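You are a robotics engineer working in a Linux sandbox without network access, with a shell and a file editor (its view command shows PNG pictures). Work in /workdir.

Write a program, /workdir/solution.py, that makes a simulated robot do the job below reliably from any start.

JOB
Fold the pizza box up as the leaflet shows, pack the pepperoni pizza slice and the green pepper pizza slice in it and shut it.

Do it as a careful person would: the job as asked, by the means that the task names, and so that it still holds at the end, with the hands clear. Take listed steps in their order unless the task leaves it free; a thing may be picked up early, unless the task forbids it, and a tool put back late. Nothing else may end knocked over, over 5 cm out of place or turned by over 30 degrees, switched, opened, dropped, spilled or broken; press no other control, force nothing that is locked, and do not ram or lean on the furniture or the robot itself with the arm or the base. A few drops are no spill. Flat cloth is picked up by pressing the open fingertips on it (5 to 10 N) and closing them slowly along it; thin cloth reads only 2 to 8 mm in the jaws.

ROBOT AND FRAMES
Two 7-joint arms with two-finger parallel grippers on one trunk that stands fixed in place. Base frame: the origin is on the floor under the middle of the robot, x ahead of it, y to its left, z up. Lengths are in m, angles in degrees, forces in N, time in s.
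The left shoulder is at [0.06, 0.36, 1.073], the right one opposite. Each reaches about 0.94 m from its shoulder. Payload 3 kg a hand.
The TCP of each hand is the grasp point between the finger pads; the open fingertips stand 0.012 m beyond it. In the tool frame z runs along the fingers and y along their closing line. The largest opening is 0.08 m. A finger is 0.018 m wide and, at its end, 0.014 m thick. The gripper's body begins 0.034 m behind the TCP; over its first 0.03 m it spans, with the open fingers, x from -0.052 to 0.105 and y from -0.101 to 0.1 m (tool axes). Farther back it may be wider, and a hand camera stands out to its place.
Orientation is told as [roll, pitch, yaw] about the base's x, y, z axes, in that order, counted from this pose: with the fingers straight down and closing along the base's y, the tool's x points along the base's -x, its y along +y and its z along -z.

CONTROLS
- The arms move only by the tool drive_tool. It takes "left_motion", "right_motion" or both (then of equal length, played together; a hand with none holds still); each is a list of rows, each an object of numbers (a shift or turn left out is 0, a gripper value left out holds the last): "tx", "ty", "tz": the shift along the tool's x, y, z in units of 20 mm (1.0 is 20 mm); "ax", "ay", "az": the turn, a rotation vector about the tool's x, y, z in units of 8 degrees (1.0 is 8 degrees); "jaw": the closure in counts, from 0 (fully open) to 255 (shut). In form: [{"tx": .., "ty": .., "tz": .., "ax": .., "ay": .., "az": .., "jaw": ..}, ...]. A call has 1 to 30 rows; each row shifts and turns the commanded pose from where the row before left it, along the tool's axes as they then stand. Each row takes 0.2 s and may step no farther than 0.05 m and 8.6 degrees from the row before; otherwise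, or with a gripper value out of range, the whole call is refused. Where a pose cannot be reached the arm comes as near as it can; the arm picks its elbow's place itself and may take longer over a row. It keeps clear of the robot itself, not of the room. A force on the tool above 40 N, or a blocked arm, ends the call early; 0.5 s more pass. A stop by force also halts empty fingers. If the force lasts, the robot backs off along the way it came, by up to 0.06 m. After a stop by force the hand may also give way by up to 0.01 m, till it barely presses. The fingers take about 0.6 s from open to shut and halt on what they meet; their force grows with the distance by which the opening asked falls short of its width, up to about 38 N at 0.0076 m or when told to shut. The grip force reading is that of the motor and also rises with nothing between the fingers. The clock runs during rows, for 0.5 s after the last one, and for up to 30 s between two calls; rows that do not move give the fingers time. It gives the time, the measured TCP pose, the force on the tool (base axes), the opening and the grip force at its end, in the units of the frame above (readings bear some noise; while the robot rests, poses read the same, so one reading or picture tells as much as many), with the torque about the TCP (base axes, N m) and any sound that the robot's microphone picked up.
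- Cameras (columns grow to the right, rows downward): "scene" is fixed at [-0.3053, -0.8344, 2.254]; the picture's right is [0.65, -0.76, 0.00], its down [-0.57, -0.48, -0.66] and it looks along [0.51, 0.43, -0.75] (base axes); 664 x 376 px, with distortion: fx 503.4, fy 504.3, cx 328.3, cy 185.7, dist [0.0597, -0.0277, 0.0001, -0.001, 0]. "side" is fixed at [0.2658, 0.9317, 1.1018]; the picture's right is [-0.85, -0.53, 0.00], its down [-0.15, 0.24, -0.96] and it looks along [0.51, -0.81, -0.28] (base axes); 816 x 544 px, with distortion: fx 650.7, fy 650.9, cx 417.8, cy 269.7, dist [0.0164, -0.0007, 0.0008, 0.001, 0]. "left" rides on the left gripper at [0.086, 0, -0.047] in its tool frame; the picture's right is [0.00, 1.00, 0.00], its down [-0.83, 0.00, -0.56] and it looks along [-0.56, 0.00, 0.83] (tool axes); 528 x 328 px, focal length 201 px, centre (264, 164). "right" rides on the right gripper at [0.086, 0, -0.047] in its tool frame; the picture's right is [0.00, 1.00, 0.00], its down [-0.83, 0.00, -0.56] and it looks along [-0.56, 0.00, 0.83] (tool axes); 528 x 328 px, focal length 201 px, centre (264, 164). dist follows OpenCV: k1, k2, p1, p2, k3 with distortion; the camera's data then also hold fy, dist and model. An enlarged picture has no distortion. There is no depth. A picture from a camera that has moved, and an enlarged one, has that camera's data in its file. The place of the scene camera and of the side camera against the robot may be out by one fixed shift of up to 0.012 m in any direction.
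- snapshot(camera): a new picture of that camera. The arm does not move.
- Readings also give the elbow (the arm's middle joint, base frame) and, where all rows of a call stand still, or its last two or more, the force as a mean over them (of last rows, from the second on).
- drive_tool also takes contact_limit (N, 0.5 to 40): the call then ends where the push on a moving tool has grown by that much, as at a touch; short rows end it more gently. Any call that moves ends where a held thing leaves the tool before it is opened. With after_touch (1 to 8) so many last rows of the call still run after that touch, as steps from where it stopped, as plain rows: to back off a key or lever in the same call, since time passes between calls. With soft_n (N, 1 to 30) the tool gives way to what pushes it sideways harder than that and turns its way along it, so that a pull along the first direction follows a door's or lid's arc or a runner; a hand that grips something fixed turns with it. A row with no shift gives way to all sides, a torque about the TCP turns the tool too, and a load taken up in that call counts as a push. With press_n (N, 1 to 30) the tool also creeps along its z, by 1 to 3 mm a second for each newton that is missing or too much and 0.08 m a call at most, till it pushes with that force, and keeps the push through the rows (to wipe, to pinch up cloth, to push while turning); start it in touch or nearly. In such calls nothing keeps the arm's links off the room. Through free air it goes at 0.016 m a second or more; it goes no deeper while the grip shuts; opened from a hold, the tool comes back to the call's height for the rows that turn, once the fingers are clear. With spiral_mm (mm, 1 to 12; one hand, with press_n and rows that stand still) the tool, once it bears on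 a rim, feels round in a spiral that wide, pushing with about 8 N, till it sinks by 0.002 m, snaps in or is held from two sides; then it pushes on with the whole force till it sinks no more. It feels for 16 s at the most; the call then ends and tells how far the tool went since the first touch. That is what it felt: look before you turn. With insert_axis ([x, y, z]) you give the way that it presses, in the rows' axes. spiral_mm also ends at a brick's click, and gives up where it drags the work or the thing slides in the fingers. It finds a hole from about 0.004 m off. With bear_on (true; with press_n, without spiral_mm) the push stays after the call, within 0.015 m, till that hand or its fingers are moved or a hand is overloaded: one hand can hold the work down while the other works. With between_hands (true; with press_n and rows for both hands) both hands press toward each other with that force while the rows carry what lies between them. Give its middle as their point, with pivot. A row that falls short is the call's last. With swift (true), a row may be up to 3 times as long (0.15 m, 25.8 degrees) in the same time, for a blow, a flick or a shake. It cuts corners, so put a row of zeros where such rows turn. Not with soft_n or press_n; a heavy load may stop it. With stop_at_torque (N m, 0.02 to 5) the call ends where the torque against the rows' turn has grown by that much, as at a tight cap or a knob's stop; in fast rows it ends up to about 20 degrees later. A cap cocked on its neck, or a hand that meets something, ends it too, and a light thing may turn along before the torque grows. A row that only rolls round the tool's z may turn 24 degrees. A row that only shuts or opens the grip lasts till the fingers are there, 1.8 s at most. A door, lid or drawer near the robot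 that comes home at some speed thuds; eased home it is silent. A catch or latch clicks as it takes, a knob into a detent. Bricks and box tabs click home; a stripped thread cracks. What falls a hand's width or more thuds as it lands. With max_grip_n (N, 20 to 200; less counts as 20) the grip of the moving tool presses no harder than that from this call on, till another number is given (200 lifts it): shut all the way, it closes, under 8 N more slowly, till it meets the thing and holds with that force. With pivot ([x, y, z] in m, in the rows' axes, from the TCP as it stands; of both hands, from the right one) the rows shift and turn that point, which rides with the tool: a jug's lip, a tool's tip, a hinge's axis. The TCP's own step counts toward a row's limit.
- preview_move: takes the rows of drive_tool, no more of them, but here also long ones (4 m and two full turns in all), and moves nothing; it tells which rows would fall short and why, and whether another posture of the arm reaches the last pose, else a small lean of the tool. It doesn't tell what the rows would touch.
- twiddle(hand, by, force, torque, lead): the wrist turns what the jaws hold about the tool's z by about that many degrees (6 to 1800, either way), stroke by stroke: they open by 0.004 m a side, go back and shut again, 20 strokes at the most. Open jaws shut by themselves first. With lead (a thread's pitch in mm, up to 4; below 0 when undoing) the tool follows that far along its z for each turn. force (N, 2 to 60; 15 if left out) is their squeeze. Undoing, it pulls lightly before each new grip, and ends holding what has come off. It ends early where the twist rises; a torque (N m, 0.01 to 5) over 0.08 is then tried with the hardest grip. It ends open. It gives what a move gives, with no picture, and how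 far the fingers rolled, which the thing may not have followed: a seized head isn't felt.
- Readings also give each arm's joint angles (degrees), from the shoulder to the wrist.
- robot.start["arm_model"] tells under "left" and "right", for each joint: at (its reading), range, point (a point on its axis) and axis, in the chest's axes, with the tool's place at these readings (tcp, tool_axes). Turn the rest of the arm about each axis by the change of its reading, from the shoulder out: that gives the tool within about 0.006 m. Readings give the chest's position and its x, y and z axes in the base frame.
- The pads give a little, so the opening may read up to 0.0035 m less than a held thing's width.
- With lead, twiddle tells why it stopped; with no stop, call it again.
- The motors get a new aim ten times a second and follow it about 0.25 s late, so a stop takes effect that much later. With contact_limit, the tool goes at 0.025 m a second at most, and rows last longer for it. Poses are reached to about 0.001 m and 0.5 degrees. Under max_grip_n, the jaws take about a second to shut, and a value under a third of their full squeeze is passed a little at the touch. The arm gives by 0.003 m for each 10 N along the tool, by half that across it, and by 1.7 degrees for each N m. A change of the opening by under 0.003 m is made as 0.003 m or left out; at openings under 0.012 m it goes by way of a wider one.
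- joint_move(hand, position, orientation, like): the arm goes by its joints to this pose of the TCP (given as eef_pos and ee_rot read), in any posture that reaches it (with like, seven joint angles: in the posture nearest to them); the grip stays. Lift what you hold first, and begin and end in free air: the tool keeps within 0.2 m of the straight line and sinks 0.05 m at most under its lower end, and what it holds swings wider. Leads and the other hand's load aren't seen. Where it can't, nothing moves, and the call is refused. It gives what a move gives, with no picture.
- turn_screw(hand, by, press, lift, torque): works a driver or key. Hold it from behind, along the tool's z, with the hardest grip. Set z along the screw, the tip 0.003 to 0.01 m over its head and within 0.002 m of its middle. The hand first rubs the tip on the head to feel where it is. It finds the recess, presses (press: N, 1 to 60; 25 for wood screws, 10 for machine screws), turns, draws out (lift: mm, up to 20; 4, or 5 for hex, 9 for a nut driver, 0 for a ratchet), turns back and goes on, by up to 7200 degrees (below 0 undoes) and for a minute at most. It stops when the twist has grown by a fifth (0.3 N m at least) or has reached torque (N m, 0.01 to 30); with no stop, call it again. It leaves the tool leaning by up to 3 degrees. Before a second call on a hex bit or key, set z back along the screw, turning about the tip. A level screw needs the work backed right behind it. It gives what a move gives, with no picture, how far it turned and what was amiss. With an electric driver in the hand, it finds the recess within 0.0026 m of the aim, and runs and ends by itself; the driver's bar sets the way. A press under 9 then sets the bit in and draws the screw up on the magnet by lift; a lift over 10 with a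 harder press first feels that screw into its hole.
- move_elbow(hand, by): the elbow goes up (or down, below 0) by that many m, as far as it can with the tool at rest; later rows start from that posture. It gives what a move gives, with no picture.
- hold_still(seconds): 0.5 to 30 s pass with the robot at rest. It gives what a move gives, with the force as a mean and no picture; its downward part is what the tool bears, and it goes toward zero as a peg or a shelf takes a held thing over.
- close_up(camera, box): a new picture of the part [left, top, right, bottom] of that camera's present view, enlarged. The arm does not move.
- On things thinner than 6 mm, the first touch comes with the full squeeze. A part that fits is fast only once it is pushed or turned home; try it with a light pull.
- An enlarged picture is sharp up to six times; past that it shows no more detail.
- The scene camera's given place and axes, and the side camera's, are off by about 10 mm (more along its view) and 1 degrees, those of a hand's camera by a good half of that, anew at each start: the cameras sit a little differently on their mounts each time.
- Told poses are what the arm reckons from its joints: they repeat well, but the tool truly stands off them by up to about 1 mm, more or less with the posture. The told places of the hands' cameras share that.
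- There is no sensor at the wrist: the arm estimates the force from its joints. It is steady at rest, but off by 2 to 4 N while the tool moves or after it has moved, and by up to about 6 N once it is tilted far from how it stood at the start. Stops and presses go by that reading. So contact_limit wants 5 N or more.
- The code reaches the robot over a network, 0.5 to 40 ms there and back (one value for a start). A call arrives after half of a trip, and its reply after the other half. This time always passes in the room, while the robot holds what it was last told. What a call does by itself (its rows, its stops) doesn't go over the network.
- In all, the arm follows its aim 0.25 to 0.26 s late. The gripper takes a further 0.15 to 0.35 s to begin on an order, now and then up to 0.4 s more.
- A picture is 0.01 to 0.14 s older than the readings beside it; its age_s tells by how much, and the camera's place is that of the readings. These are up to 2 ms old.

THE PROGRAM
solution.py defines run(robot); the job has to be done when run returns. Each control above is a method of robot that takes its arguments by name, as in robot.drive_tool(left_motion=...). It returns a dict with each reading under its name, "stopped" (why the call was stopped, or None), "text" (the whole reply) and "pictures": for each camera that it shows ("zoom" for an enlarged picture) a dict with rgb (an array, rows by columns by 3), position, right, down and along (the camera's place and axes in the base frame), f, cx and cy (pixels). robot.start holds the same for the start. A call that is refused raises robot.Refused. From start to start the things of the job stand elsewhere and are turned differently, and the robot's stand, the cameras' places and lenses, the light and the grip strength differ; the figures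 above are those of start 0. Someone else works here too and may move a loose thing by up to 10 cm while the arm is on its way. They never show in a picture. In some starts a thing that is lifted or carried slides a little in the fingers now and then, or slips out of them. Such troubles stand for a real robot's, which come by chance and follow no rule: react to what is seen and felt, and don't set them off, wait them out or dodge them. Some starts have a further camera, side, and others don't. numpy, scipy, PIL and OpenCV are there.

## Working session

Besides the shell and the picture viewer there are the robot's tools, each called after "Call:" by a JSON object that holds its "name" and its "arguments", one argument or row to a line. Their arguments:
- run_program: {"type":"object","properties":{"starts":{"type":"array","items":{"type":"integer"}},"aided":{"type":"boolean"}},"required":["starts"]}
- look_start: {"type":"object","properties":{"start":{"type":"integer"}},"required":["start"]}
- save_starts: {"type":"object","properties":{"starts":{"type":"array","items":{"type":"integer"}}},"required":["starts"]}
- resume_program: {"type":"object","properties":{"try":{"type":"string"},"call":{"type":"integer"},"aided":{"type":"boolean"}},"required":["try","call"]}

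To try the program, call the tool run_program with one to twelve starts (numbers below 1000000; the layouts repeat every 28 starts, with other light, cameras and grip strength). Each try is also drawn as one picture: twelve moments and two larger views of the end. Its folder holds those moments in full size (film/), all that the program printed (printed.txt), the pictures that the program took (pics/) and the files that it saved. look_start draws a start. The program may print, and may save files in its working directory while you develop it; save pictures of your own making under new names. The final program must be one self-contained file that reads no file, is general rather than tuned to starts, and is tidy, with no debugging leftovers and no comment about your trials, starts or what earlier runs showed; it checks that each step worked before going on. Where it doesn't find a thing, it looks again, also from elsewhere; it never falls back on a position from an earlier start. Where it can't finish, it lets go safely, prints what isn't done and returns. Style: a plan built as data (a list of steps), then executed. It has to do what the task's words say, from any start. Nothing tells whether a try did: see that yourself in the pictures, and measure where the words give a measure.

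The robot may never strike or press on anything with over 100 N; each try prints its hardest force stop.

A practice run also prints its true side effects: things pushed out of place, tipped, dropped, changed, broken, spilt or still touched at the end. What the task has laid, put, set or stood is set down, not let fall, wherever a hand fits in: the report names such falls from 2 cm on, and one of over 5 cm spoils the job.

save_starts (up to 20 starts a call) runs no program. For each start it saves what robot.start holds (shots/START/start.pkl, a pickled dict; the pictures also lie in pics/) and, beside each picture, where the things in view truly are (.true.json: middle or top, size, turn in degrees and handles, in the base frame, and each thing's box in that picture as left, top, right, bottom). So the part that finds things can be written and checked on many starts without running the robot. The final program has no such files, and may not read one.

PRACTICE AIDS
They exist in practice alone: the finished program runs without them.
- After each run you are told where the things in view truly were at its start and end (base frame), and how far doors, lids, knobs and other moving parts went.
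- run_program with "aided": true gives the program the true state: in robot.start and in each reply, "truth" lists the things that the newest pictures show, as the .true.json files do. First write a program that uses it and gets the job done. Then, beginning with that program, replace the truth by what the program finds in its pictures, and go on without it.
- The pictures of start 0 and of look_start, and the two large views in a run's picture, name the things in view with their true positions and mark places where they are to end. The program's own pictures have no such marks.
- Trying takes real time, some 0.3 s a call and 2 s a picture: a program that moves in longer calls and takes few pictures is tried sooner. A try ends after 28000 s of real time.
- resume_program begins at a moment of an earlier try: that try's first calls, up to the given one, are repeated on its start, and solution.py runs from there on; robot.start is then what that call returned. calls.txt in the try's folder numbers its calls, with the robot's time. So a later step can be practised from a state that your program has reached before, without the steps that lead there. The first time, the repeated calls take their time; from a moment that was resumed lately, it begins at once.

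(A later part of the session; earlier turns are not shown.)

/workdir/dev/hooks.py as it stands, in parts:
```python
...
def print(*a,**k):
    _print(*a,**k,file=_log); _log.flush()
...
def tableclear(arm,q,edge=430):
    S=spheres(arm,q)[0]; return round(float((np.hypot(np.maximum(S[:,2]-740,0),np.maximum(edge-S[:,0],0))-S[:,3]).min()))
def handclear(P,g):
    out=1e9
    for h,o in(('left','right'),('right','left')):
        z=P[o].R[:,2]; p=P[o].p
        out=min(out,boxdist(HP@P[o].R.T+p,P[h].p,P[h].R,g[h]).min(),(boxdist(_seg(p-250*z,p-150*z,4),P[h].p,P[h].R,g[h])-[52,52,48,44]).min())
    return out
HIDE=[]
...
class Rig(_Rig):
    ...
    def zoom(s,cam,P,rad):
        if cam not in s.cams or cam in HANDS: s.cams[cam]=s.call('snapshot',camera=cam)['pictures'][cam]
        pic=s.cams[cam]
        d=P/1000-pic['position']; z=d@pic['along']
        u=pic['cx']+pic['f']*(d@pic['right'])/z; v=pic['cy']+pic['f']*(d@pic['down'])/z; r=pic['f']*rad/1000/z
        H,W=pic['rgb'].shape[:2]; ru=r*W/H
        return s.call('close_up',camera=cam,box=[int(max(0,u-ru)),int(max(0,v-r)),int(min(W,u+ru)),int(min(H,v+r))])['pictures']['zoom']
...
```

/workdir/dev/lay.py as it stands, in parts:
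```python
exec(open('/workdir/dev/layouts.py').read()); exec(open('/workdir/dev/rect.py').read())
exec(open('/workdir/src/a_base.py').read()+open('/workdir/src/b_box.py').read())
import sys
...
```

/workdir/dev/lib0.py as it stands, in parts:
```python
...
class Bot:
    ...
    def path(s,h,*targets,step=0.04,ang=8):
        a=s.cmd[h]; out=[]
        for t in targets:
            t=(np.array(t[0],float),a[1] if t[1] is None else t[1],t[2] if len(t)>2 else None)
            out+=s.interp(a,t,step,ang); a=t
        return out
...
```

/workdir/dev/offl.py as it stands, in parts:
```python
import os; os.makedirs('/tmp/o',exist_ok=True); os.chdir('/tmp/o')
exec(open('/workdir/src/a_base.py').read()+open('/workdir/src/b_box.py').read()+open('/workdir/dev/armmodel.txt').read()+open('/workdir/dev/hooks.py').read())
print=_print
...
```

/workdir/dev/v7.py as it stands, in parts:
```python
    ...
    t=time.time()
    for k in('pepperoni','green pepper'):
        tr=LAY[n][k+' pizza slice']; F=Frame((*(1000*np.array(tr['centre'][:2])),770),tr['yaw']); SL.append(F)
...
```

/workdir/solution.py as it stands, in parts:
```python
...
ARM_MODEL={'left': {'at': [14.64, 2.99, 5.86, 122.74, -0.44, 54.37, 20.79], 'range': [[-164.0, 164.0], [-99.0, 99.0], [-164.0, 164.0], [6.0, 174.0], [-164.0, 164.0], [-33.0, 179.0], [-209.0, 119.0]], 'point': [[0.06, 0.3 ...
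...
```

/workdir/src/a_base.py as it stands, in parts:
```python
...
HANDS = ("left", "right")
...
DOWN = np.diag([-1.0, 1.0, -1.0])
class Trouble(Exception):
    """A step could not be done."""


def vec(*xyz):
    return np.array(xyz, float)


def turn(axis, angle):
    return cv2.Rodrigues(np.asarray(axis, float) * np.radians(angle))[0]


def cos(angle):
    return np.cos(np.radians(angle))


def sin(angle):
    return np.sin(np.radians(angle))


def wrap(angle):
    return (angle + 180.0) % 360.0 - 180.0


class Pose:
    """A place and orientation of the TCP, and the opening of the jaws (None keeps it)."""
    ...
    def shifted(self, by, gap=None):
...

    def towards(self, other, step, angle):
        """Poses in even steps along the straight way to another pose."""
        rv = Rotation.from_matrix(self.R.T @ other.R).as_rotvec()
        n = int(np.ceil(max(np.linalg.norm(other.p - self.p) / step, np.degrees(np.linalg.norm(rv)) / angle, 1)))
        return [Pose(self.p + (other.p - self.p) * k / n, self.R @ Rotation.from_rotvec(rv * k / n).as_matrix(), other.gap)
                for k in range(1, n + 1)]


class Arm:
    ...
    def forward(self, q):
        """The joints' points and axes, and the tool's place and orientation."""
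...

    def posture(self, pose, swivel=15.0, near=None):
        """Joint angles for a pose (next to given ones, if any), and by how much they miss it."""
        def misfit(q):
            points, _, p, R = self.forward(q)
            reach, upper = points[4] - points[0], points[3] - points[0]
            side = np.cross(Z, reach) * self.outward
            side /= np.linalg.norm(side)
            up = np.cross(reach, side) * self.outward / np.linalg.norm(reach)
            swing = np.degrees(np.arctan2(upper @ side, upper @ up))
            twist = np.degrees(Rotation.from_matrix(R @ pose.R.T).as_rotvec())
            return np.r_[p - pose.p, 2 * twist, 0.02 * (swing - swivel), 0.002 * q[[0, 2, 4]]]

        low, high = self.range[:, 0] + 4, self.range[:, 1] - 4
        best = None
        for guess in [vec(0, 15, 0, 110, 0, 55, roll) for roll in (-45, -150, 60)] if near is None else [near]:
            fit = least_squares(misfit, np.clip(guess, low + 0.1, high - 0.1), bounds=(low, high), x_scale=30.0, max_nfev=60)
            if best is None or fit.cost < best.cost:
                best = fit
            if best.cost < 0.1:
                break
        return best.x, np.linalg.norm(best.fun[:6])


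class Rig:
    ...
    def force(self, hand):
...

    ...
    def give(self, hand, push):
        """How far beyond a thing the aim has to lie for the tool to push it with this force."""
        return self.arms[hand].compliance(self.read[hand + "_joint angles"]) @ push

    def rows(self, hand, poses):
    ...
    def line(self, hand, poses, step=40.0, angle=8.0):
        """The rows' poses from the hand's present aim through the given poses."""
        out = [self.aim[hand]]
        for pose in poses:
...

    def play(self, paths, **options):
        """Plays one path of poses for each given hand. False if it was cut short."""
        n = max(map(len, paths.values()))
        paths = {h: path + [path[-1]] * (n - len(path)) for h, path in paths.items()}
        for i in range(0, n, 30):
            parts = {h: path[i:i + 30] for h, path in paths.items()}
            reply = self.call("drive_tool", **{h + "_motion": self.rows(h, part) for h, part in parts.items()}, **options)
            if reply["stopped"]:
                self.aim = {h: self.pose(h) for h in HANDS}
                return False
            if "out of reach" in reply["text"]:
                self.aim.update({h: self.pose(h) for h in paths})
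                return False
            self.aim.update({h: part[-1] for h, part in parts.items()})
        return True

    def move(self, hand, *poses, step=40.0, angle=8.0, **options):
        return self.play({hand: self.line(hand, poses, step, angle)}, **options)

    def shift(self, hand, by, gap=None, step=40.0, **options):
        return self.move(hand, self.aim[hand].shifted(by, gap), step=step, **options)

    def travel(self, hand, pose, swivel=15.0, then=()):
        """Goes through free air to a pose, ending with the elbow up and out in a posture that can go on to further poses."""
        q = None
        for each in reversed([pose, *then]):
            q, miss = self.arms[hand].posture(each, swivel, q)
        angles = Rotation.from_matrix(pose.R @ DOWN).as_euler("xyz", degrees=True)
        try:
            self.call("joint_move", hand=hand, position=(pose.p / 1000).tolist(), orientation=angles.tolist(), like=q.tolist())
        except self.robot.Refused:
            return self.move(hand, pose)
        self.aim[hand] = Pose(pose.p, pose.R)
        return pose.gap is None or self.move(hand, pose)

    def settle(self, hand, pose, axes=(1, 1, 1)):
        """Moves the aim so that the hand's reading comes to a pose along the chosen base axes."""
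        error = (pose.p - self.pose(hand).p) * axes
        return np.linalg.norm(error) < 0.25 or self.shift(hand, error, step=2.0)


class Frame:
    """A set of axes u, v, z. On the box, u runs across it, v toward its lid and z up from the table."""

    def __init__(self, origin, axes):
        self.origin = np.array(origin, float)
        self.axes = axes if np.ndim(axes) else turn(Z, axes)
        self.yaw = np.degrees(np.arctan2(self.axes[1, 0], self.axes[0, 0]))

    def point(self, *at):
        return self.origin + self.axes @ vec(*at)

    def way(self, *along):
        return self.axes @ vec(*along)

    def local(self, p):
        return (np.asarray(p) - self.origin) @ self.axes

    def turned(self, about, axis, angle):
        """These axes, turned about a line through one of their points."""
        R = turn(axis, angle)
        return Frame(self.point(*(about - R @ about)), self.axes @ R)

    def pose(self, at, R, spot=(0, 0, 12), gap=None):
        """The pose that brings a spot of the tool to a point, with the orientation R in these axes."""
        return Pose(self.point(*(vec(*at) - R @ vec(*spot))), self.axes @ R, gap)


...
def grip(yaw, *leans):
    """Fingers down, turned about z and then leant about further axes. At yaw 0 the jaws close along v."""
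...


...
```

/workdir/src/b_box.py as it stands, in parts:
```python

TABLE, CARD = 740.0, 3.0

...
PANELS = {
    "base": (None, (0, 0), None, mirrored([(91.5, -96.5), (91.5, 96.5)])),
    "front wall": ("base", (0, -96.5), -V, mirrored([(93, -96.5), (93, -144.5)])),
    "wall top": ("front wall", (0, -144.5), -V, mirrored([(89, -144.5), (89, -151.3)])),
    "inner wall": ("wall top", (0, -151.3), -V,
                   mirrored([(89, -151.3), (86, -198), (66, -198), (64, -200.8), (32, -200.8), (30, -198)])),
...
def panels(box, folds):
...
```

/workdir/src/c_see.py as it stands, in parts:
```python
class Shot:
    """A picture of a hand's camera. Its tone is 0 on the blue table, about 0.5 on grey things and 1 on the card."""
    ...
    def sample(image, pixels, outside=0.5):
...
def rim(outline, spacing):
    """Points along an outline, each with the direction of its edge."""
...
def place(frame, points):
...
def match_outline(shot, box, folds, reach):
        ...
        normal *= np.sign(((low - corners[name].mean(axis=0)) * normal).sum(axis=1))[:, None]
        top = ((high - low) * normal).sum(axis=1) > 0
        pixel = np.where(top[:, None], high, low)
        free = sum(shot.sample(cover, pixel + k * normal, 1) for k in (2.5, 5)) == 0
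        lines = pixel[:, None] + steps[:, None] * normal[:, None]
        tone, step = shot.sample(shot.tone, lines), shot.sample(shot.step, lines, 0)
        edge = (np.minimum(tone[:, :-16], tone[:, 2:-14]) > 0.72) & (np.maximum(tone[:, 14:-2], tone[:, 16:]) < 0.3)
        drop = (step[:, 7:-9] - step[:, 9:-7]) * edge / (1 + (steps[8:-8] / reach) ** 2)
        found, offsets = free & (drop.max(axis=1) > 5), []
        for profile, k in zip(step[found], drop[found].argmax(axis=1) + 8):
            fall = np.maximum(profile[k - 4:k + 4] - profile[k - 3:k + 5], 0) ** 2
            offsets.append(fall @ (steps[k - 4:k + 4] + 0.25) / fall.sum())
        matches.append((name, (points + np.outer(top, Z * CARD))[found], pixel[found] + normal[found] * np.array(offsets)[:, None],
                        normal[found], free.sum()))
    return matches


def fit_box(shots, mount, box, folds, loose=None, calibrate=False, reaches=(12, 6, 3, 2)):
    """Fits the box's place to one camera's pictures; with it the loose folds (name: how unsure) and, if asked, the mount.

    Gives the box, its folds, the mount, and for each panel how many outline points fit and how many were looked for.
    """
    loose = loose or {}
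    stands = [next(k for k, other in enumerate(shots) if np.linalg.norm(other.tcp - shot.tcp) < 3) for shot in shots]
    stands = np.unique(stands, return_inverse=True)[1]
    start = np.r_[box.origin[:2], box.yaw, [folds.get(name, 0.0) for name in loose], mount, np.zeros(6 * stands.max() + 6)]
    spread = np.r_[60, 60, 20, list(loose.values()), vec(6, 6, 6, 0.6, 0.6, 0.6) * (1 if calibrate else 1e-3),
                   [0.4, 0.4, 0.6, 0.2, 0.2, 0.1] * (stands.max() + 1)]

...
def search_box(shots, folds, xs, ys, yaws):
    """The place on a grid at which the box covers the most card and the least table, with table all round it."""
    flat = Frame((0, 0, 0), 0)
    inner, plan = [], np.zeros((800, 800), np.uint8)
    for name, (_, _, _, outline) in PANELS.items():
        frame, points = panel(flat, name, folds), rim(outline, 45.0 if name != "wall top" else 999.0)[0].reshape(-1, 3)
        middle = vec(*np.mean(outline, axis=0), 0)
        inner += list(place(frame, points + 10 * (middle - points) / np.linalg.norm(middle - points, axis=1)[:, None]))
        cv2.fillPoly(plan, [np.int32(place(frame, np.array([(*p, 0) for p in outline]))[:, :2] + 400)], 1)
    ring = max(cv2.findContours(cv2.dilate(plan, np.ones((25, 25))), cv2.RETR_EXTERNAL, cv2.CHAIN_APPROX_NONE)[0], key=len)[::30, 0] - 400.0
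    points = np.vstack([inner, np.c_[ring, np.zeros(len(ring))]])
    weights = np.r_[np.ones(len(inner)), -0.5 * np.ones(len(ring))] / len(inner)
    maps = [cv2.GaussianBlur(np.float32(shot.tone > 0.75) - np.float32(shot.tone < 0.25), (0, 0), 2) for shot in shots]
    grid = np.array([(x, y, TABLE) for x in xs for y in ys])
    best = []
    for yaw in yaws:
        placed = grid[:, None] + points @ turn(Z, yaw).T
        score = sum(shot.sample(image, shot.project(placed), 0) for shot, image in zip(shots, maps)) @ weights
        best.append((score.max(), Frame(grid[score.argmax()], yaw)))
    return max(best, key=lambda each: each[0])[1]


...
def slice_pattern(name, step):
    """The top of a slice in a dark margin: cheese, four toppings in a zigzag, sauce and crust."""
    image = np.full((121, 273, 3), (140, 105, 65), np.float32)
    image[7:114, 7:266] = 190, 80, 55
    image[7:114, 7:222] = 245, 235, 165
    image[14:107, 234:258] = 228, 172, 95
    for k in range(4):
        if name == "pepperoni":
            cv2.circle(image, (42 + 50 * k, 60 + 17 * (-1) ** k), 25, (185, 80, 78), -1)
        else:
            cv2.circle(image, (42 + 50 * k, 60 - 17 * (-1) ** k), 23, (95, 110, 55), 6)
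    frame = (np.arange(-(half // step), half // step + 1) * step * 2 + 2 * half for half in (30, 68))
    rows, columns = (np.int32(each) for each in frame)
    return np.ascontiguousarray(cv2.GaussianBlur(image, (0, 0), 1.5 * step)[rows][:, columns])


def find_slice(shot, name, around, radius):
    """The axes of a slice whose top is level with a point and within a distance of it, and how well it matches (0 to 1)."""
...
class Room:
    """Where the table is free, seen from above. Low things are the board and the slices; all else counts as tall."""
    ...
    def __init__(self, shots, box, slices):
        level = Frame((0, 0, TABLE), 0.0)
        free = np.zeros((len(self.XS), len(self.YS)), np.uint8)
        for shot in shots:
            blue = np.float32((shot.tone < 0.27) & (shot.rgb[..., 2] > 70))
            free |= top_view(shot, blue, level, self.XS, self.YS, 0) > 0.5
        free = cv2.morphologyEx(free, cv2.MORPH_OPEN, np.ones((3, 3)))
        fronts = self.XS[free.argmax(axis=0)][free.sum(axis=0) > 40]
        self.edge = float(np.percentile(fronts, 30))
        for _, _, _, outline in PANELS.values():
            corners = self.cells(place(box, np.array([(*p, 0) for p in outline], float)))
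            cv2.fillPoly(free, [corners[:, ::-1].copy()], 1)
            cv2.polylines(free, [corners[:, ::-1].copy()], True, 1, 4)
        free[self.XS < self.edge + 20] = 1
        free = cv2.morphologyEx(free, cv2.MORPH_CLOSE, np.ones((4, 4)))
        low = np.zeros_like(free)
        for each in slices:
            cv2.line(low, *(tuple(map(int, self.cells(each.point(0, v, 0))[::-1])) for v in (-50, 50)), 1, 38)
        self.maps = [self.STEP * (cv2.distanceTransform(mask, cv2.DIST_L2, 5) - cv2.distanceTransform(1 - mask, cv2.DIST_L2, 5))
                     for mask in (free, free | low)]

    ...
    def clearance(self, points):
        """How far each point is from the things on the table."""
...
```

View /workdir/dev/a.png

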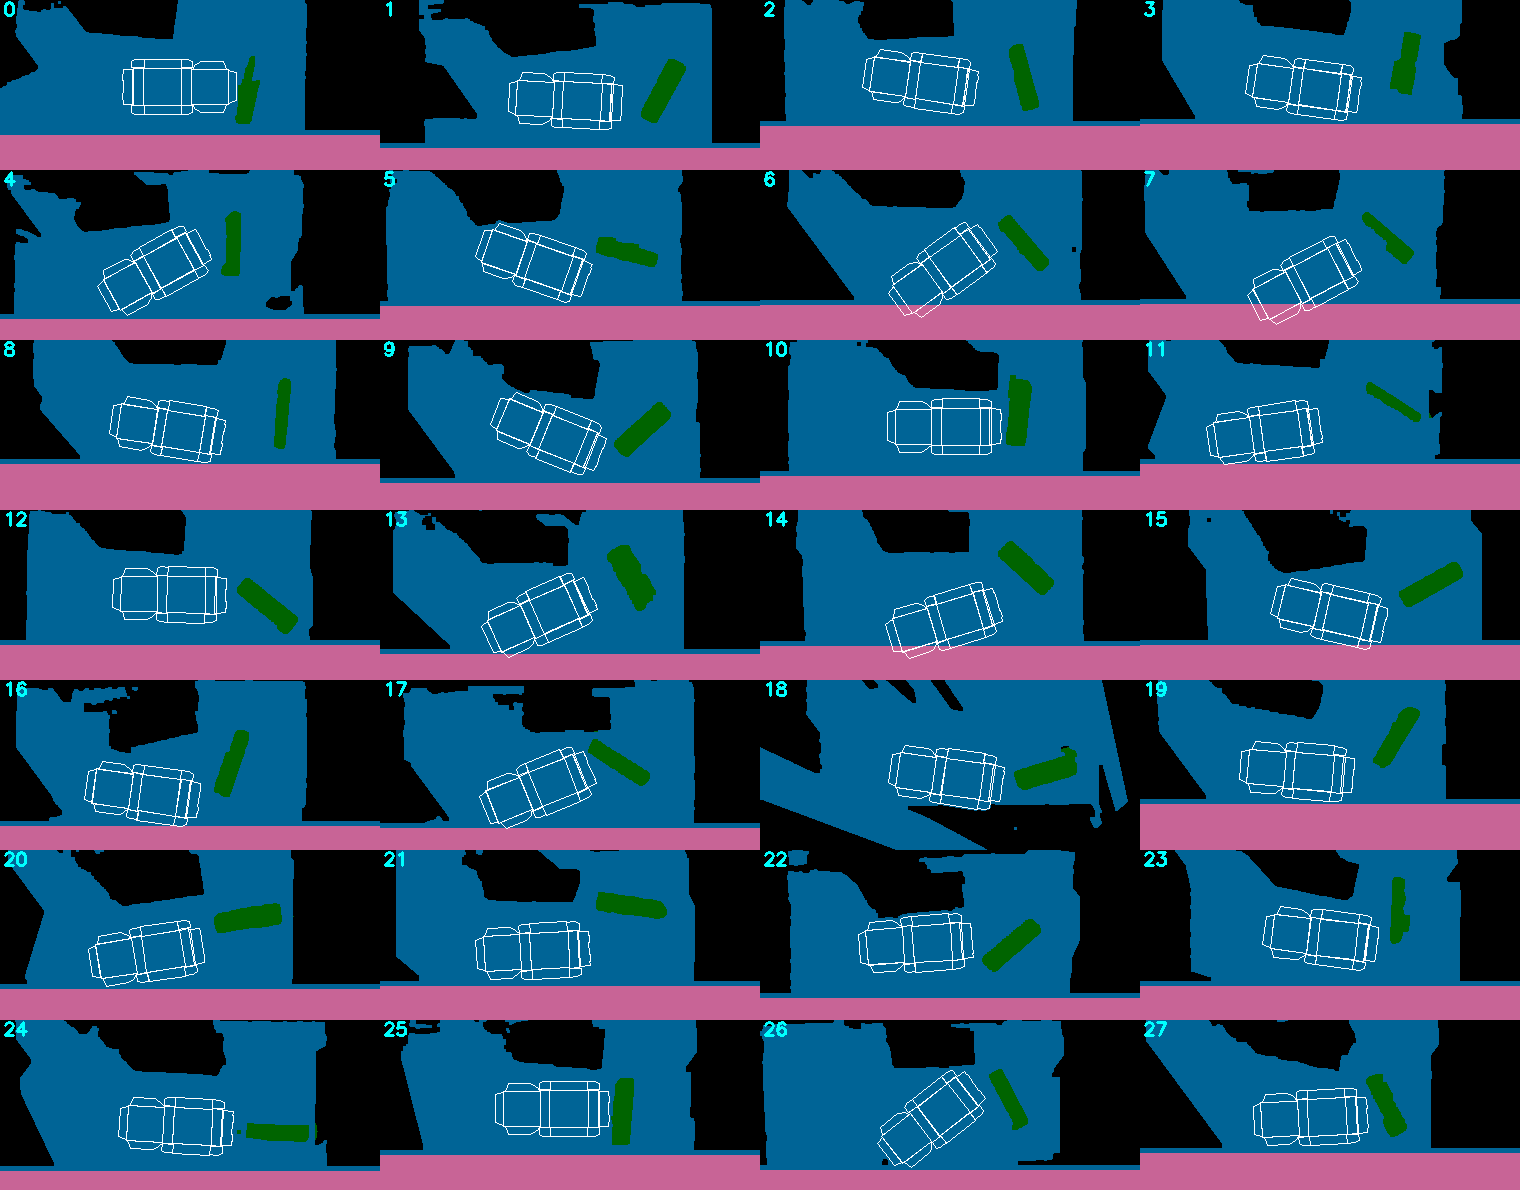

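```bash
cd /workdir; python3 - <<'E'
s=open('src/a_base.py').read()
s=s.replace('''    def posture(self, pose,''','''    def spare(self, p, along):
        """How much farther the arm could stretch with the TCP at these places and the fingers in this direction."""
        wrist = p - 207 * along - self.points[1]
        lengthwise = wrist @ along
        return 719 - np.hypot(np.linalg.norm(wrist - lengthwise[..., None] * along, axis=-1) - 88, lengthwise)

    def posture(self, pose,''')
i=s.index('    def play(self'); j=s.index('class Frame')
s=s[:i]+'''    def play(self, paths, **options):
        """Plays one path of poses for each given hand."""
        n = max(map(len, paths.values()))
        paths = {h: path + [path[-1]] * (n - len(path)) for h, path in paths.items()}
        for i in range(0, n, 30):
            parts = {h: path[i:i + 30] for h, path in paths.items()}
            reply = self.call("drive_tool", **{h + "_motion": self.rows(h, part) for h, part in parts.items()}, **options)
            self.aim.update({h: part[-1] for h, part in parts.items()})
            self.confirm(reply, paths)

    def confirm(self, reply, hands):
        if reply["stopped"]:
            self.aim = {h: self.pose(h) for h in HANDS}
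            raise Stopped(reply["stopped"])
        if "out of reach" in reply["text"]:
            self.aim.update({h: self.pose(h) for h in hands})
            raise Trouble("a pose was out of reach")

    def move(self, hand, *poses, step=40.0, angle=8.0, **options):
        self.play({hand: self.line(hand, poses, step, angle)}, **options)

    def shift(self, hand, by, gap=None, step=40.0, **options):
        self.move(hand, self.aim[hand].shifted(by, gap), step=step, **options)

    def jaws(self, hand, gap, rows=3):
        self.play({hand: [self.aim[hand].shifted(0, gap)] * rows})

    def wait(self, seconds):
        self.call("hold_still", seconds=seconds)

    def postures(self, hand, poses, swivel=15.0):
        """Joint angles for poses that follow each other, with the elbow up and out, and the worst miss."""
        best = ([], np.inf)
        for order in (-1, 1):
            angles, misses = [None], []
            for pose in poses[::order]:
                q, miss = self.arms[hand].posture(pose, swivel, angles[-1])
                angles.append(q)
                misses.append(miss)
            best = min(best, (angles[1:][::order], max(misses)), key=lambda each: each[1])
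            if best[1] < 1:
                break
        return best

    def swing(self, hand, pose, q):
        """Goes by the joints to a pose in a given posture."""
        angles = Rotation.from_matrix(pose.R @ DOWN).as_euler("xyz", degrees=True)
        reply = self.call("joint_move", hand=hand, position=(pose.p / 1000).tolist(), orientation=angles.tolist(), like=q.tolist())
        self.aim[hand] = Pose(pose.p, pose.R)
        self.confirm(reply, [hand])

    def settle(self, hand, pose):
        """Moves the aim so that the hand's reading comes to a pose. Gives the pose's correction as a function."""
        now, aim = self.pose(hand), self.aim[hand]
        offset, twist = aim.p - now.p, aim.R @ now.R.T

        def corrected(other):
            return Pose(other.p + offset, twist @ other.R, other.gap)

        self.move(hand, corrected(pose), step=3.0)
        return corrected

    def touch(self, hand, pose):
        """Lowers the hand onto what it should meet at a pose. Gives how much higher it met it."""
        self.move(hand, pose.shifted(10 * Z), step=20)
        self.play({hand: self.line(hand, [pose.shifted(2 * Z)], 4) + pose.shifted(2 * Z).towards(pose.shifted(self.give(hand, -6 * Z) - Z), 1.2, 8)})
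        return self.pose(hand).p[2] - pose.p[2]


'''+s[j:]
s=s.replace('''    """A step could not be done."""
''','''    """A step could not be done."""


class Stopped(Trouble):
    """The robot ended a move early."""
''')
s=s.replace('''    def towards(self''','''    def back(self, by, gap=None):
        return self.shifted(-by * self.R[:, 2], gap)

    def towards(self''')
open('src/a_base.py','w').write(s)
s=open('src/c_see.py').read()
s=s.replace('''        found, offsets = free''','''        inside, outside = pixel - 2.5 * normal, pixel + 3 * normal
        wrong = free & (shot.sample(cover, inside, 0) > 0) & ((shot.sample(shot.tone, inside) < 0.3) | (shot.sample(shot.tone, outside) > 0.85))
        found, offsets = free''').replace("normal[found], free.sum()))","normal[found], wrong.sum()))")
s=s.replace("how many outline points fit and how many were looked for","how many outline points fit and how many are plainly wrong").replace("wanted","wrong")
s=s.replace('''        free = cv2.morphologyEx(free, cv2.MORPH_OPEN, np.ones((3, 3)))
''','''        _, labels, sizes, _ = cv2.connectedComponentsWithStats(cv2.morphologyEx(free, cv2.MORPH_OPEN, np.ones((3, 3))))
        free = np.uint8((labels > 0) & (sizes[labels, cv2.CC_STAT_AREA] > 0.15 * sizes[1:, cv2.CC_STAT_AREA].max()))
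''').replace("shot.tone < 0.27","shot.tone < 0.25")
open('src/c_see.py','w').write(s)
E
cat > src/d_cell.py <<'E'


LOCAL = Frame((0, 0, 0), 0.0)
SLICES = ("green pepper", "pepperoni")
PARK = {"left": Pose((400, 500, 1100), DOWN, 80), "right": Pose((400, -500, 1100), DOWN, 80)}
SURVEY = {"left": Pose((520, 280, 1130), grip(0, (V, 18)), 80), "right": Pose((520, -220, 1130), grip(0, (V, 18)), 80)}

# Corners of the fingers, the gripper's body, its camera and the wrist, in tool axes.
HULL = np.array([(x, y, z) for xs, ys, zs in (((0,), (-54, 54), (12,)), ((-31, 31), (-103, 0, 103), (-34, -108)),
                                              ((108,), (-17, 17), (-48, -81)), ((-53,), (0,), (-43,)),
                                              ((-60, 60), (-60, 60), (-200, -270)))
                 for x in xs for y in ys for z in zs], float)


def hull(pose):
    return pose.p + HULL @ pose.R.T


def outline(box, folds, spacing=40.0):
    """Points along the edges of all panels."""
    return np.vstack([place(frame, np.vstack([[(*p, 0) for p in PANELS[name][3]], *rim(PANELS[name][3], spacing)[0]]))
                      for name, frame in panels(box, folds).items()])


class Cell:
    """The robot with what it knows of the table: where the box lies, how far it is folded, and where there is room."""

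    def __init__(self, robot):
        self.rig = Rig(robot)
        self.mounts = {hand: np.zeros(6) for hand in HANDS}
        self.calibrated = set()
        self.box, self.folds, self.room, self.slices = None, {}, None, {}

    def shoot(self, hand):
        picture = self.rig.call("snapshot", camera=hand)["pictures"][hand]
        return Shot(hand, picture, self.rig.pose(hand).p)

    def view(self, shot):
        return shot.corrected(self.mounts[shot.hand])

    def top(self):
        """The height of the box's highest edge."""
        return TABLE + 30 if self.box is None else max(outline(self.box, self.folds)[:, 2].max(), TABLE + 30)

    def travel(self, hand, pose, then=(), swivel=15.0):
        """Goes over everything on the table to a pose, in a posture that can go on to further poses."""
        rig, level = self.rig, self.top() + 25
        for extra in (0, 40, 90, 150):
            start, end = (each.shifted(Z * max(0, level + extra - hull(each)[:, 2].min())) for each in (rig.aim[hand], pose))
            first = rig.arms[hand].posture(start, near=np.array(rig.read[hand + "_joint angles"], float))[0]
            angles, miss = rig.postures(hand, [end, pose, *then], swivel)
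            way = [hull(Pose(*rig.arms[hand].forward(first + (angles[0] - first) * k)[2:])) for k in np.linspace(0, 1, 12)]
            if np.min(way, axis=(0, 1))[2] > level - 12:
                break
        if miss > 3:
            raise Trouble("a pose was out of reach")
        if start.p[2] > rig.aim[hand].p[2] + 1:
            rig.move(hand, start)
        rig.swing(hand, end, angles[0])
        if end.p[2] > pose.p[2] + 1 or pose.gap is not None and abs(pose.gap - rig.gap(hand)) > 3:
            rig.play({hand: [end] + rig.line(hand, [pose], 25)})

    def park(self, hand):
        if np.linalg.norm(self.rig.pose(hand).p - PARK[hand].p) > 30:
            self.travel(hand, PARK[hand])

    def survey(self):
        """Finds the box, the slices and the free room, from as many places as it takes."""
        shots = []
        for shift in ((0, 0, 0), (60, -110, 0), (-40, 130, 30)):
            for hand in HANDS[::1 if shift[1] > 0 else -1]:
                self.travel(hand, SURVEY[hand].shifted(vec(*shift)))
            shots += [self.view(self.shoot(hand)) for hand in HANDS]
            self.box = self.find_box(shots)
            for name in SLICES:
                found, score = max((find_slice(shot, name, vec(720, -100, SLICE_TOP + BOARD), 420) for shot in shots[-2:]), key=lambda each: each[1])
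                if score > 0.6:
                    self.slices[name] = found
            if len(shots) > 2 and self.box is not None and len(self.slices) == len(SLICES):
                self.room = Room(shots, self.box, self.slices.values())
                return
        raise Trouble("the box or a slice is not to be seen")

    def find_box(self, shots):
        """The box wherever it lies, or None."""
        best = (40, None)
        for half in (0, 180):
            guess = search_box(shots, self.folds, np.arange(450, 950, 16), np.arange(-400, 650, 16), half + np.arange(-90, 90, 6))
            for shot in shots:
                box, _, _, fits = fit_box([shot], np.zeros(6), guess, self.folds, calibrate=True, reaches=(14, 6, 3))
                good, wrong = sum(fits.values())
                best = max(best, (good - 5 * wrong, box), key=lambda each: each[0])
        return best[1]

    def calibrate(self, hand):
        """Finds how a hand's camera sits on its mount, from pictures of the box taken while the hand turns on the spot."""
        if hand in self.calibrated:
            return
        self.park(other(hand))
        spot = vec(*self.box.point(0, 30, 0)[:2], self.top() + 170)
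        shoulder = self.rig.arms[hand].points[1] * (1, 1, 0) + spot * Z
        while self.rig.arms[hand].spare(spot, -Z) < 40 or self.room.clearance(spot) < 125:
            spot += 0.02 * (shoulder - spot)
        yaws = (-190, -80, 30) if hand == "left" else (170, 60, -50)
        poses = [Pose(spot, grip(yaw), 80) for yaw in yaws]
        self.travel(hand, poses[0], poses[1:])
        shots = [self.shoot(hand)]
        for pose in poses[1:]:
            self.rig.move(hand, pose, angle=20)
            shots.append(self.shoot(hand))
        for y in (-170, 170):
            pose = Pose(vec(min(spot[0], 540), spot[1] + y, spot[2] + 30), grip(0), 80)
            if self.rig.arms[hand].spare(pose.p, -Z) > 20:
                self.rig.move(hand, pose)
                shots.append(self.shoot(hand))
        loose = {name: 5.0 for name, angle in self.folds.items() if angle}
        for guess in (lambda: self.box, lambda: self.find_box(shots) or self.box):
            box, folds, mount, fits = fit_box(shots, np.zeros(6), guess(), self.folds, loose, True, (16, 8, 4, 2))
            if trusty(fits, 200):
                self.box, self.folds, self.mounts[hand] = box, folds, mount
                self.calibrated.add(hand)
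                return
        raise Trouble("the %s camera does not make out the box" % hand)

    def look(self, hand, loose=None):
        """Measures the box and its loose folds with a hand's camera. Gives how far the box was from where it was thought to be."""
        loose = {**{name: 2.0 for name, angle in self.folds.items() if angle}, **(loose or {})}
        shot, before = self.shoot(hand), self.box
        near = np.arange(-120, 121, 8.0)
        for guess in (lambda: before, lambda: search_box([self.view(shot)], self.folds, before.origin[0] + near, before.origin[1] + near,
                                                         before.yaw + np.arange(-40, 41, 4))):
            box, folds, _, self.fits = fit_box([shot], self.mounts[hand], guess(), self.folds, loose)
            if trusty(self.fits, 30):
                self.box, self.folds = box, folds
                return np.linalg.norm(box.origin - before.origin) + 2 * abs(wrap(box.yaw - before.yaw))
        raise Trouble("the box is not where it was")


def other(hand):
    return HANDS[1 - HANDS.index(hand)]


def trusty(fits, least):
    good, wrong = sum(fits.values())
    return good >= least and wrong <= 0.15 * good
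E
sed -i 's/^TABLE, CARD = 740.0, 3.0/TABLE, CARD, BOARD = 740.0, 3.0, 12.0\nSLICE_TOP = TABLE + 16/' src/b_box.py
cat > src/e_side.py <<'E'


SIDES = {-1: "left", 1: "right"}


def straddle(box, s, v, yaw, toe, gap):
    """The jaws across a side's crease: the outer finger's tip at toe (outward, up), the inner finger on the base."""
    crease = Frame(box.point(s * 91.5, v, 0), box.yaw + 90 * (1 - s))
    tilt = np.degrees(min(np.arcsin((toe[1] - CARD) / gap), np.arcsin((toe[1] - CARD) / (gap + 14))))
    return crease.pose((toe[0], 0, toe[1]), grip(yaw, (V, -tilt)), (0, -np.sign(yaw) * gap / 2, 12))


def fold_side(cell, hand, s, v, yaw, over=143.0):
    """One finger presses the base down while the other lifts the side by its edge and closes it past upright."""
    rig, name = cell.rig, SIDES[s] + " side"

    def at(toe, gap=80):
        return straddle(cell.box, s, v, yaw, toe, gap)

    def state():
        pose, gap = rig.pose(hand), rig.gap(hand)
        tips = [cell.box.local(pose.p + pose.R @ vec(0, -np.sign(yaw) * y, 12)) for y in (gap / 2, -gap / 2 - 14)]
        return [vec(s * tip[0] - 91.5, tip[2] - rise) for tip in tips]

    cell.travel(hand, at((53, 3)).shifted(110 * Z, 80), [at((0, 22), 34)])
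    cell.look(hand)
    rise = rig.touch(hand, at((53, 1.4)))
    note(cell, hand, "touched %.1f" % rise)
    clear = at((53, 1.4)).shifted(Z * (rise + 1))
    rig.move(hand, clear, step=2)
    true = rig.settle(hand, clear)

    def aim(toe, gap, press, ask=None):
        return true(at(toe, gap)).shifted(Z * rise + rig.give(hand, -press * Z), ask)

    def nudge(x):
        return true(at((x, -0.8))).shifted(Z * (rise + 1.5))

    rig.move(hand, nudge(53), nudge(44.5), step=2)
    cell.box = Frame(cell.box.point(s * (state()[0][0] - 48), 0, 0), cell.box.yaw)
    note(cell, hand, "nudged", state())
    rig.move(hand, aim((48, 0.6), 80, 10), aim((48, 0.6), 80, 24), step=1.5)
    note(cell, hand, "pressed", state())
    heel, short, ask, press, last = state()[1], 3.5, 80.0, 24.0, vec(48, 0.6, 80)

    def close(toe, short):
        nonlocal ask, press, last
        gap = min(np.linalg.norm(vec(*toe) - heel) - 14, 80)
        ask = gap - short
        press += np.clip(24 - rig.force(hand)[2], -6, 6) / 2
        way = [last + (vec(*toe, gap) - last) * k for k in (0.3, 1)]
        rig.play({hand: [aim(each[:2], each[2], press, ask) for each in way]})
        last = way[-1]
        note(cell, hand, "toe %.0f %.0f" % tuple(toe), state())

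    for angle in (0, 3, 7, 12, 17, 22, 27, 32, 37, 42):
        close((48 * cos(angle) - 0.5, 0.6 + 44 * sin(angle)), short)
        short = np.clip(short + np.clip((11 - rig.read[hand + "_grip_force"]) / 3.5, -1.5, 1.8), 3.3, 9)
    end = vec(21 * cos(over) + 1.5 * sin(over), 1.5 + 21 * sin(over) - 1.5 * cos(over))
    for k in np.linspace(0, 1, 10)[1:]:
        close(vec(35, 30) + (end - (35, 30)) * k, 3.0)
    rig.wait(8)
    note(cell, hand, "held", state())
    for k in np.linspace(1, 0.3, 6)[1:]:
        close(vec(35, 30) + (end - (35, 30)) * k, 0.0)
    rig.move(hand, rig.pose(hand).shifted(4 * Z), step=3)
    rig.move(hand, at((25, 20), 60).shifted(10 * Z, 60), step=5)
    rig.move(hand, at((40, 3)).shifted(110 * Z, 80), step=25)
    cell.folds[name] = 0.59 * over
    cell.look(hand, {name: 15.0})
    note(cell, hand, "done")
E
python3 - <<'E'
s=open('/workdir/dev/hooks.py').read()
i=s.index('HIDE=[]')
s=s[:i]+'''HIDE=[]
import base64,zlib,os
_Rig=Rig
SHORT=lambda k:k.replace('left ','L').replace('right ','R').replace('front ','f').replace('back ','b').replace('lid w','w').replace('lid f','f').replace(' ','')
class Rig(_Rig):
    def __init__(s,robot):
        s.T={}; s.k=0; s.cams={}; s.n=N0; s.robot=robot; s.aided='truth' in robot.start or AIDED
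        st=dict(robot.start)
        s.eat(st)
        if 'left_eef_pos' not in st or 'chest position' not in st: st.update(robot.hold_still(seconds=0.5)); s.n+=1
        st.setdefault('arm_model',ARM_MODEL)
        class P: pass
        p=P(); p.start=st
        _Rig.__init__(s,p); s.robot=robot
    def eat(s,r):
        for t in r.get('truth',[]) or []: s.T[t['name'].replace('pizza box ','')]=t; t['n']=s.n
    def call(s,name,**a):
        try: r=_Rig.call(s,name,**a)
        except s.robot.Refused as e:
            s.n+=1; print('REFUSED',s.n,name,str(e)[:200]); raise
        s.n+=1; s.eat(r)
        if r.get('stopped'): print('STOP',s.n,name,r['stopped'][:160])
        for l in r['text'].split('\\n'):
            if 'out of reach' in l: print('SHORT',s.n,l[:160])
            if 'sound' in l or 'heard' in l: print('SOUND',s.n,l[:100])
        if name in('drive_tool','joint_move'):
            c=clearance(s)
            c=(*c,*[tableclear(s.arms[h],s.read[h+'_joint angles']) for h in HANDS])
            if min(c)<6: print('CLEAR',s.n,c)
        return r
    def play(s,paths,**o):
        n=max(map(len,paths.values())); g={h:s.gap(h) for h in HANDS}; worst=1e9
        for i in range(n):
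            P={h:(paths[h][min(i,len(paths[h])-1)] if h in paths else s.aim[h]) for h in HANDS}
            for h in HANDS: g[h]=g[h] if P[h].gap is None else P[h].gap
            if np.linalg.norm(P['left'].p-P['right'].p)<330: worst=min(worst,handclear(P,g))
        if worst<6: print('HANDS near',s.n,round(worst))
        return _Rig.play(s,paths,**o)
    def zoom(s,cam,P,rad):
        if cam not in s.cams: s.cams[cam]=s.call('snapshot',camera=cam)['pictures'][cam]
        pic=s.cams[cam]
        d=P/1000-pic['position']; z=d@pic['along']
        u=pic['cx']+pic['f']*(d@pic['right'])/z; v=pic['cy']+pic['f']*(d@pic['down'])/z; r=pic['f']*rad/1000/z
        H,W=pic['rgb'].shape[:2]; ru=r*W/H
        return s.call('close_up',camera=cam,box=[int(max(0,u-ru)),int(max(0,v-r)),int(min(W,u+ru)),int(min(H,v+r))])['pictures']['zoom']
    def save(s,img,tag):
        Image.fromarray(img).save('v%03d_%s.png'%(s.n,str(tag).replace(' ','')))
    def true(s):
        M={'pizza box':(0,0),'right side':(91.5,0),'left side':(-91.5,0),'front wall':(0,-96.5),'back wall':(0,96.5)}
        ks=[k for k in M if k in s.T and s.T[k]['n']==s.n]
        if len(ks)<2: return None
        A=np.array([M[k] for k in ks]);Q=1000*np.array([s.T[k].get('pivot',s.T[k]['centre'])[:2] for k in ks]);a=A-A.mean(0);q=Q-Q.mean(0)
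        th=np.degrees(np.arctan2((a[:,0]*q[:,1]-a[:,1]*q[:,0]).sum(),(a*q).sum()))
        return Frame((*(Q.mean(0)-turn(Z,th)[:2,:2]@A.mean(0)),740),th)
    def angles(s):
        return ' '.join('%s=%d'%(SHORT(k),round(t['now'])) for k,t in sorted(s.T.items()) if "now" in t and t['n']==s.n and abs(t["now"])>1.5 and not any(x in k for x in HIDE))
def boxerr(cell):
    T=cell.rig.true()
    return '' if T is None else 'err %s'%np.r_[T.local(cell.box.origin)[:2],wrap(cell.box.yaw-T.yaw)]
VERBOSE=1; PEEK=None
def note(cell,h,tag,extra=''):
    r=cell.rig; B=cell.box; p=r.pose(h); t=''
    if not VERBOSE: return
    if PEEK and r.aided:
        r.save(r.zoom(PEEK[0],B.point(*PEEK[1]),PEEK[2])['rgb'],tag); t=boxerr(cell)+' '+r.angles()
    print(' ',r.n,tag,h[0],np.ravel(extra) if len(extra) else B.local(p.p+12*p.R[:,2]),'e',(p.p-r.aim[h].p)@B.axes,'F',(r.force(h)@B.axes).round(),'w %.1f %.0f'%(r.gap(h),r.read[h+'_grip_force']),t)
_Cell=Cell
class Cell(_Cell):
    def __init__(s,robot):
        _Cell.__init__(s,robot)
        if STATE:
            d=pickle.loads(zlib.decompress(base64.b64decode(STATE)))
            F=lambda x: Frame(*x)
            s.mounts,s.calibrated,s.folds=d['mounts'],d['calibrated'],d['folds']; s.box=F(d['box']); s.slices={k:F(v) for k,v in d['slices'].items()}
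            s.room=Room.__new__(Room); s.room.edge=d['edge']; s.room.maps=[m.astype(np.float32) for m in d['maps']]
            s.rig.aim={h:Pose(*d['aim'][h]) for h in HANDS}; s.__dict__.update(d['more'])
    def dump(s,tag=''):
        F=lambda f:(f.origin,f.axes)
        if s.room is None: return
        d=dict(mounts=s.mounts,calibrated=s.calibrated,folds=s.folds,box=F(s.box),slices={k:F(v) for k,v in s.slices.items()},edge=s.room.edge,maps=[np.clip(m,-300,300).astype(np.int16) for m in s.room.maps],aim={h:(a.p,a.R,a.gap) for h,a in s.rig.aim.items()},more={k:v for k,v in s.__dict__.items() if k in('done','packed','clicks')})
        open('state%03d.b64'%s.rig.n,'wb').write(base64.b64encode(zlib.compress(pickle.dumps(d))))
        print('STATE',s.rig.n,tag)
    def shoot(s,hand):
        shot=_Cell.shoot(s,hand)
        if s.box is not None:
            T=s.rig.true()
            pickle.dump(dict(hand=hand,pic=dict(rgb=shot.rgb.astype(np.uint8),f=shot.f,cx=shot.centre[0]+.5,cy=shot.centre[1]+.5,position=shot.origin/1000,right=shot.axes[:,0],down=shot.axes[:,1],along=shot.axes[:,2]),tcp=shot.tcp,mount=s.mounts[hand],box=(s.box.origin,s.box.axes),folds=dict(s.folds),true=T and (T.origin,T.axes),T=dict(s.rig.T),n=s.rig.n),open('shot%03d.pkl'%s.rig.n,'wb'))
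        return shot
    def calibrate(s,hand):
        if hand in s.calibrated: return
        _Cell.calibrate(s,hand); print('CAL',s.rig.n,hand,s.mounts[hand],boxerr(s))
    def look(s,hand,*a,**k):
        try: d=_Cell.look(s,hand,*a,**k)
        except Trouble:
            print('LOST',s.rig.n,hand,sum(s.fits.values()),s.rig.angles()); raise
        print('LOOK',s.rig.n,hand[0],np.r_[s.box.origin[:2],s.box.yaw].round(),'moved %.1f'%d,boxerr(s),sum(s.fits.values()),' '.join('%s=%d'%(SHORT(k),round(v)) for k,v in sorted(s.folds.items()) if abs(v)>1.5 and not any(x in k for x in HIDE)),'|',s.rig.angles())
        return d
'''
open('/workdir/dev/hooks.py','w').write(s)
E
cat > dev/mk.sh <<'E'
#!/bin/bash
# mk.sh driver.py [statefile]
cd /workdir; { cat src/[a-y]_*.py dev/armmodel.txt
if [ -n "$2" ]; then echo "STATE='$(cat $2)'; N0=$((10#$(basename $2 .b64 | tr -d a-z))); AIDED=True"; else echo "STATE=None; N0=0; AIDED=False"; fi
cat dev/hooks.py $1; } > solution.py; python3 -m py_compile solution.py
E
cat > dev/e31.py <<'E'
def run(robot):
    global PEEK
    c=Cell(robot); c.survey(); print(c.room.edge,boxerr(c)); c.calibrate('left'); c.dump()
    PEEK=('side',(-60,50,30),130)
    fold_side(c,'left',-1,50,-90)
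E
dev/mk.sh dev/e31.py
```

```text
(no output)
```

Call:
{"name": "run_program", "arguments": {
  "starts": [1],
  "aided": true
}}

```text
start 1: the program crashed; ended at 85 s after 52 calls; force stops 1, the hardest at 40 N; side effects: pizza box is still touched; picture: runs/064_start1/film.png
truly, at the start (base frame, m): pizza box middle [0.642, 0.087, 0.741], turned -3.0 degrees; pepperoni pizza slice middle [0.618, -0.292, 0.761], turned -115.0 degrees; pizza box inside top [0.642, 0.088, 0.743], turned -3.0 degrees; green pepper pizza slice middle [0.759, -0.367, 0.761], turned -120.0 degrees; pizza box left back ear middle [0.532, 0.212, 0.741], turned to 0.0 degrees (shut 90.0, open 0.0); pizza box back wall middle [0.648, 0.207, 0.741], turned to -0.0 degrees (shut 90.0, open 0.0); pizza box left side middle [0.526, 0.092, 0.741], turned to 0.0 degrees (shut 90.0, open 0.0); pizza box left lid wing middle [0.548, 0.331, 0.741], turned to 0.0 degrees (shut 90.0, open 0.0); pizza box lid middle [0.653, 0.323, 0.741], turned to 0.0 degrees (shut 90.0, open 0.0); pizza box right back ear middle [0.763, 0.201, 0.741], turned to 0.0 degrees (shut 90.0, open 0.0); pizza box right side middle [0.757, 0.081, 0.741], turned to 0.0 degrees (shut 90.0, open 0.0); pizza box left front ear middle [0.521, -0.03, 0.741], turned to -0.0 degrees (shut 90.0, open 0.0); serving board middle [0.688, -0.329, 0.746], turned -118.0 degrees; pizza box front wall middle [0.636, -0.034, 0.741], turned to -0.0 degrees (shut 90.0, open 0.0); pizza box wall top middle [0.635, -0.061, 0.741], turned to -0.0 degrees (shut 90.0, open 0.0); pizza box right lid wing middle [0.759, 0.321, 0.741], turned to 0.0 degrees (shut 90.0, open 0.0)
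truly, at the end (base frame, m): pizza box middle [0.65, 0.086, 0.741], turned -3.0 degrees; pepperoni pizza slice middle [0.618, -0.292, 0.761], turned -115.0 degrees; pizza box inside top [0.65, 0.088, 0.743], turned -3.0 degrees; green pepper pizza slice middle [0.759, -0.367, 0.761], turned -120.0 degrees; pizza box left side middle [0.535, 0.091, 0.746], turned to 11.3 degrees (shut 90.0, open 0.0); pizza box left back ear middle [0.541, 0.211, 0.746], turned to 0.1 degrees (shut 90.0, open 0.0); pizza box back wall middle [0.655, 0.207, 0.742], turned to 0.1 degrees (shut 90.0, open 0.0); pizza box left front ear middle [0.529, -0.031, 0.746], turned to -0.0 degrees (shut 90.0, open 0.0); pizza box left lid wing middle [0.555, 0.33, 0.742], turned to 0.0 degrees (shut 90.0, open 0.0); pizza box front wall middle [0.644, -0.035, 0.742], turned to 0.3 degrees (shut 90.0, open 0.0); pizza box lid middle [0.661, 0.322, 0.742], turned to -0.1 degrees (shut 90.0, open 0.0); pizza box right side middle [0.765, 0.081, 0.742], turned to 0.1 degrees (shut 90.0, open 0.0); pizza box wall top middle [0.643, -0.062, 0.742], turned to -0.1 degrees (shut 90.0, open 0.0); pizza box right back ear middle [0.771, 0.201, 0.742], turned to 0.1 degrees (shut 90.0, open 0.0); pizza box inner wall middle [0.642, -0.089, 0.742], turned to -0.0 degrees (shut 90.0, open 0.0); pizza box right front ear middle [0.76, -0.042, 0.742], turned to 0.2 degrees (shut 90.0, open 0.0)
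truly, parts that move: pizza box left back ear turns from 90 (shut) to 0 (open) degrees: 0 at the start, 0 to 0.1 on the way, 0.1 at the end; pizza box back wall turns from 90 (shut) to 0 (open) degrees: -0 at the start, -0 to 0.2 on the way, 0.1 at the end; pizza box left side turns from 90 (shut) to 0 (open) degrees: 0 at the start, 0 to 31.6 on the way, 11.3 at the end; pizza box left lid wing turns from 90 (shut) to 0 (open) degrees: 0 at the start, 0 to 0 on the way, 0 at the end; pizza box lid turns from 90 (shut) to 0 (open) degrees: 0 at the start, -0.1 to 0 on the way, -0.1 at the end; pizza box right back ear turns from 90 (shut) to 0 (open) degrees: 0 at the start, 0 to 0.1 on the way, 0.1 at the end; pizza box right side turns from 90 (shut) to 0 (open) degrees: 0 at the start, 0 to 0.1 on the way, 0.1 at the end; pizza box left front ear turns from 90 (shut) to 0 (open) degrees: -0 at the start, -0 to -0 on the way, -0 at the end
Traceback (most recent call last):
  File "solution.py", line 920, in run
    fold_side(c,'left',-1,50,-90)
    ~~~~~~~~~^^^^^^^^^^^^^^^^^^^^
  File "solution.py", line 762, in fold_side
    close(vec(35, 30) + (end - (35, 30)) * k, 3.0)
    ~~~~~^^^^^^^^^^^^^^^^^^^^^^^^^^^^^^^^^^^^^^^^^
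  File "solution.py", line 753, in close
    rig.play({hand: [aim(each[:2], each[2], press, ask) for each in way]})
    ~~~~~~~~^^^^^^^^^^^^^^^^^^^^^^^^^^^^^^^^^^^^^^^^^^^^^^^^^^^^^^^^^^^^^^
  File "solution.py", line 856, in play
    return _Rig.play(s,paths,**o)
           ~~~~~~~~~^^^^^^^^^^^^^
  File "solution.py", line 178, in play
    self.confirm(reply, paths)
    ~~~~~~~~~~~~^^^^^^^^^^^^^^
  File "solution.py", line 183, in confirm
    raise Stopped(reply["stopped"])
<run_path>.Stopped: stopped in row 2 (left hand): the force on the tool passed its limit at 40 N (the readings are from after the stop); the commanded pose is now the measured one
```

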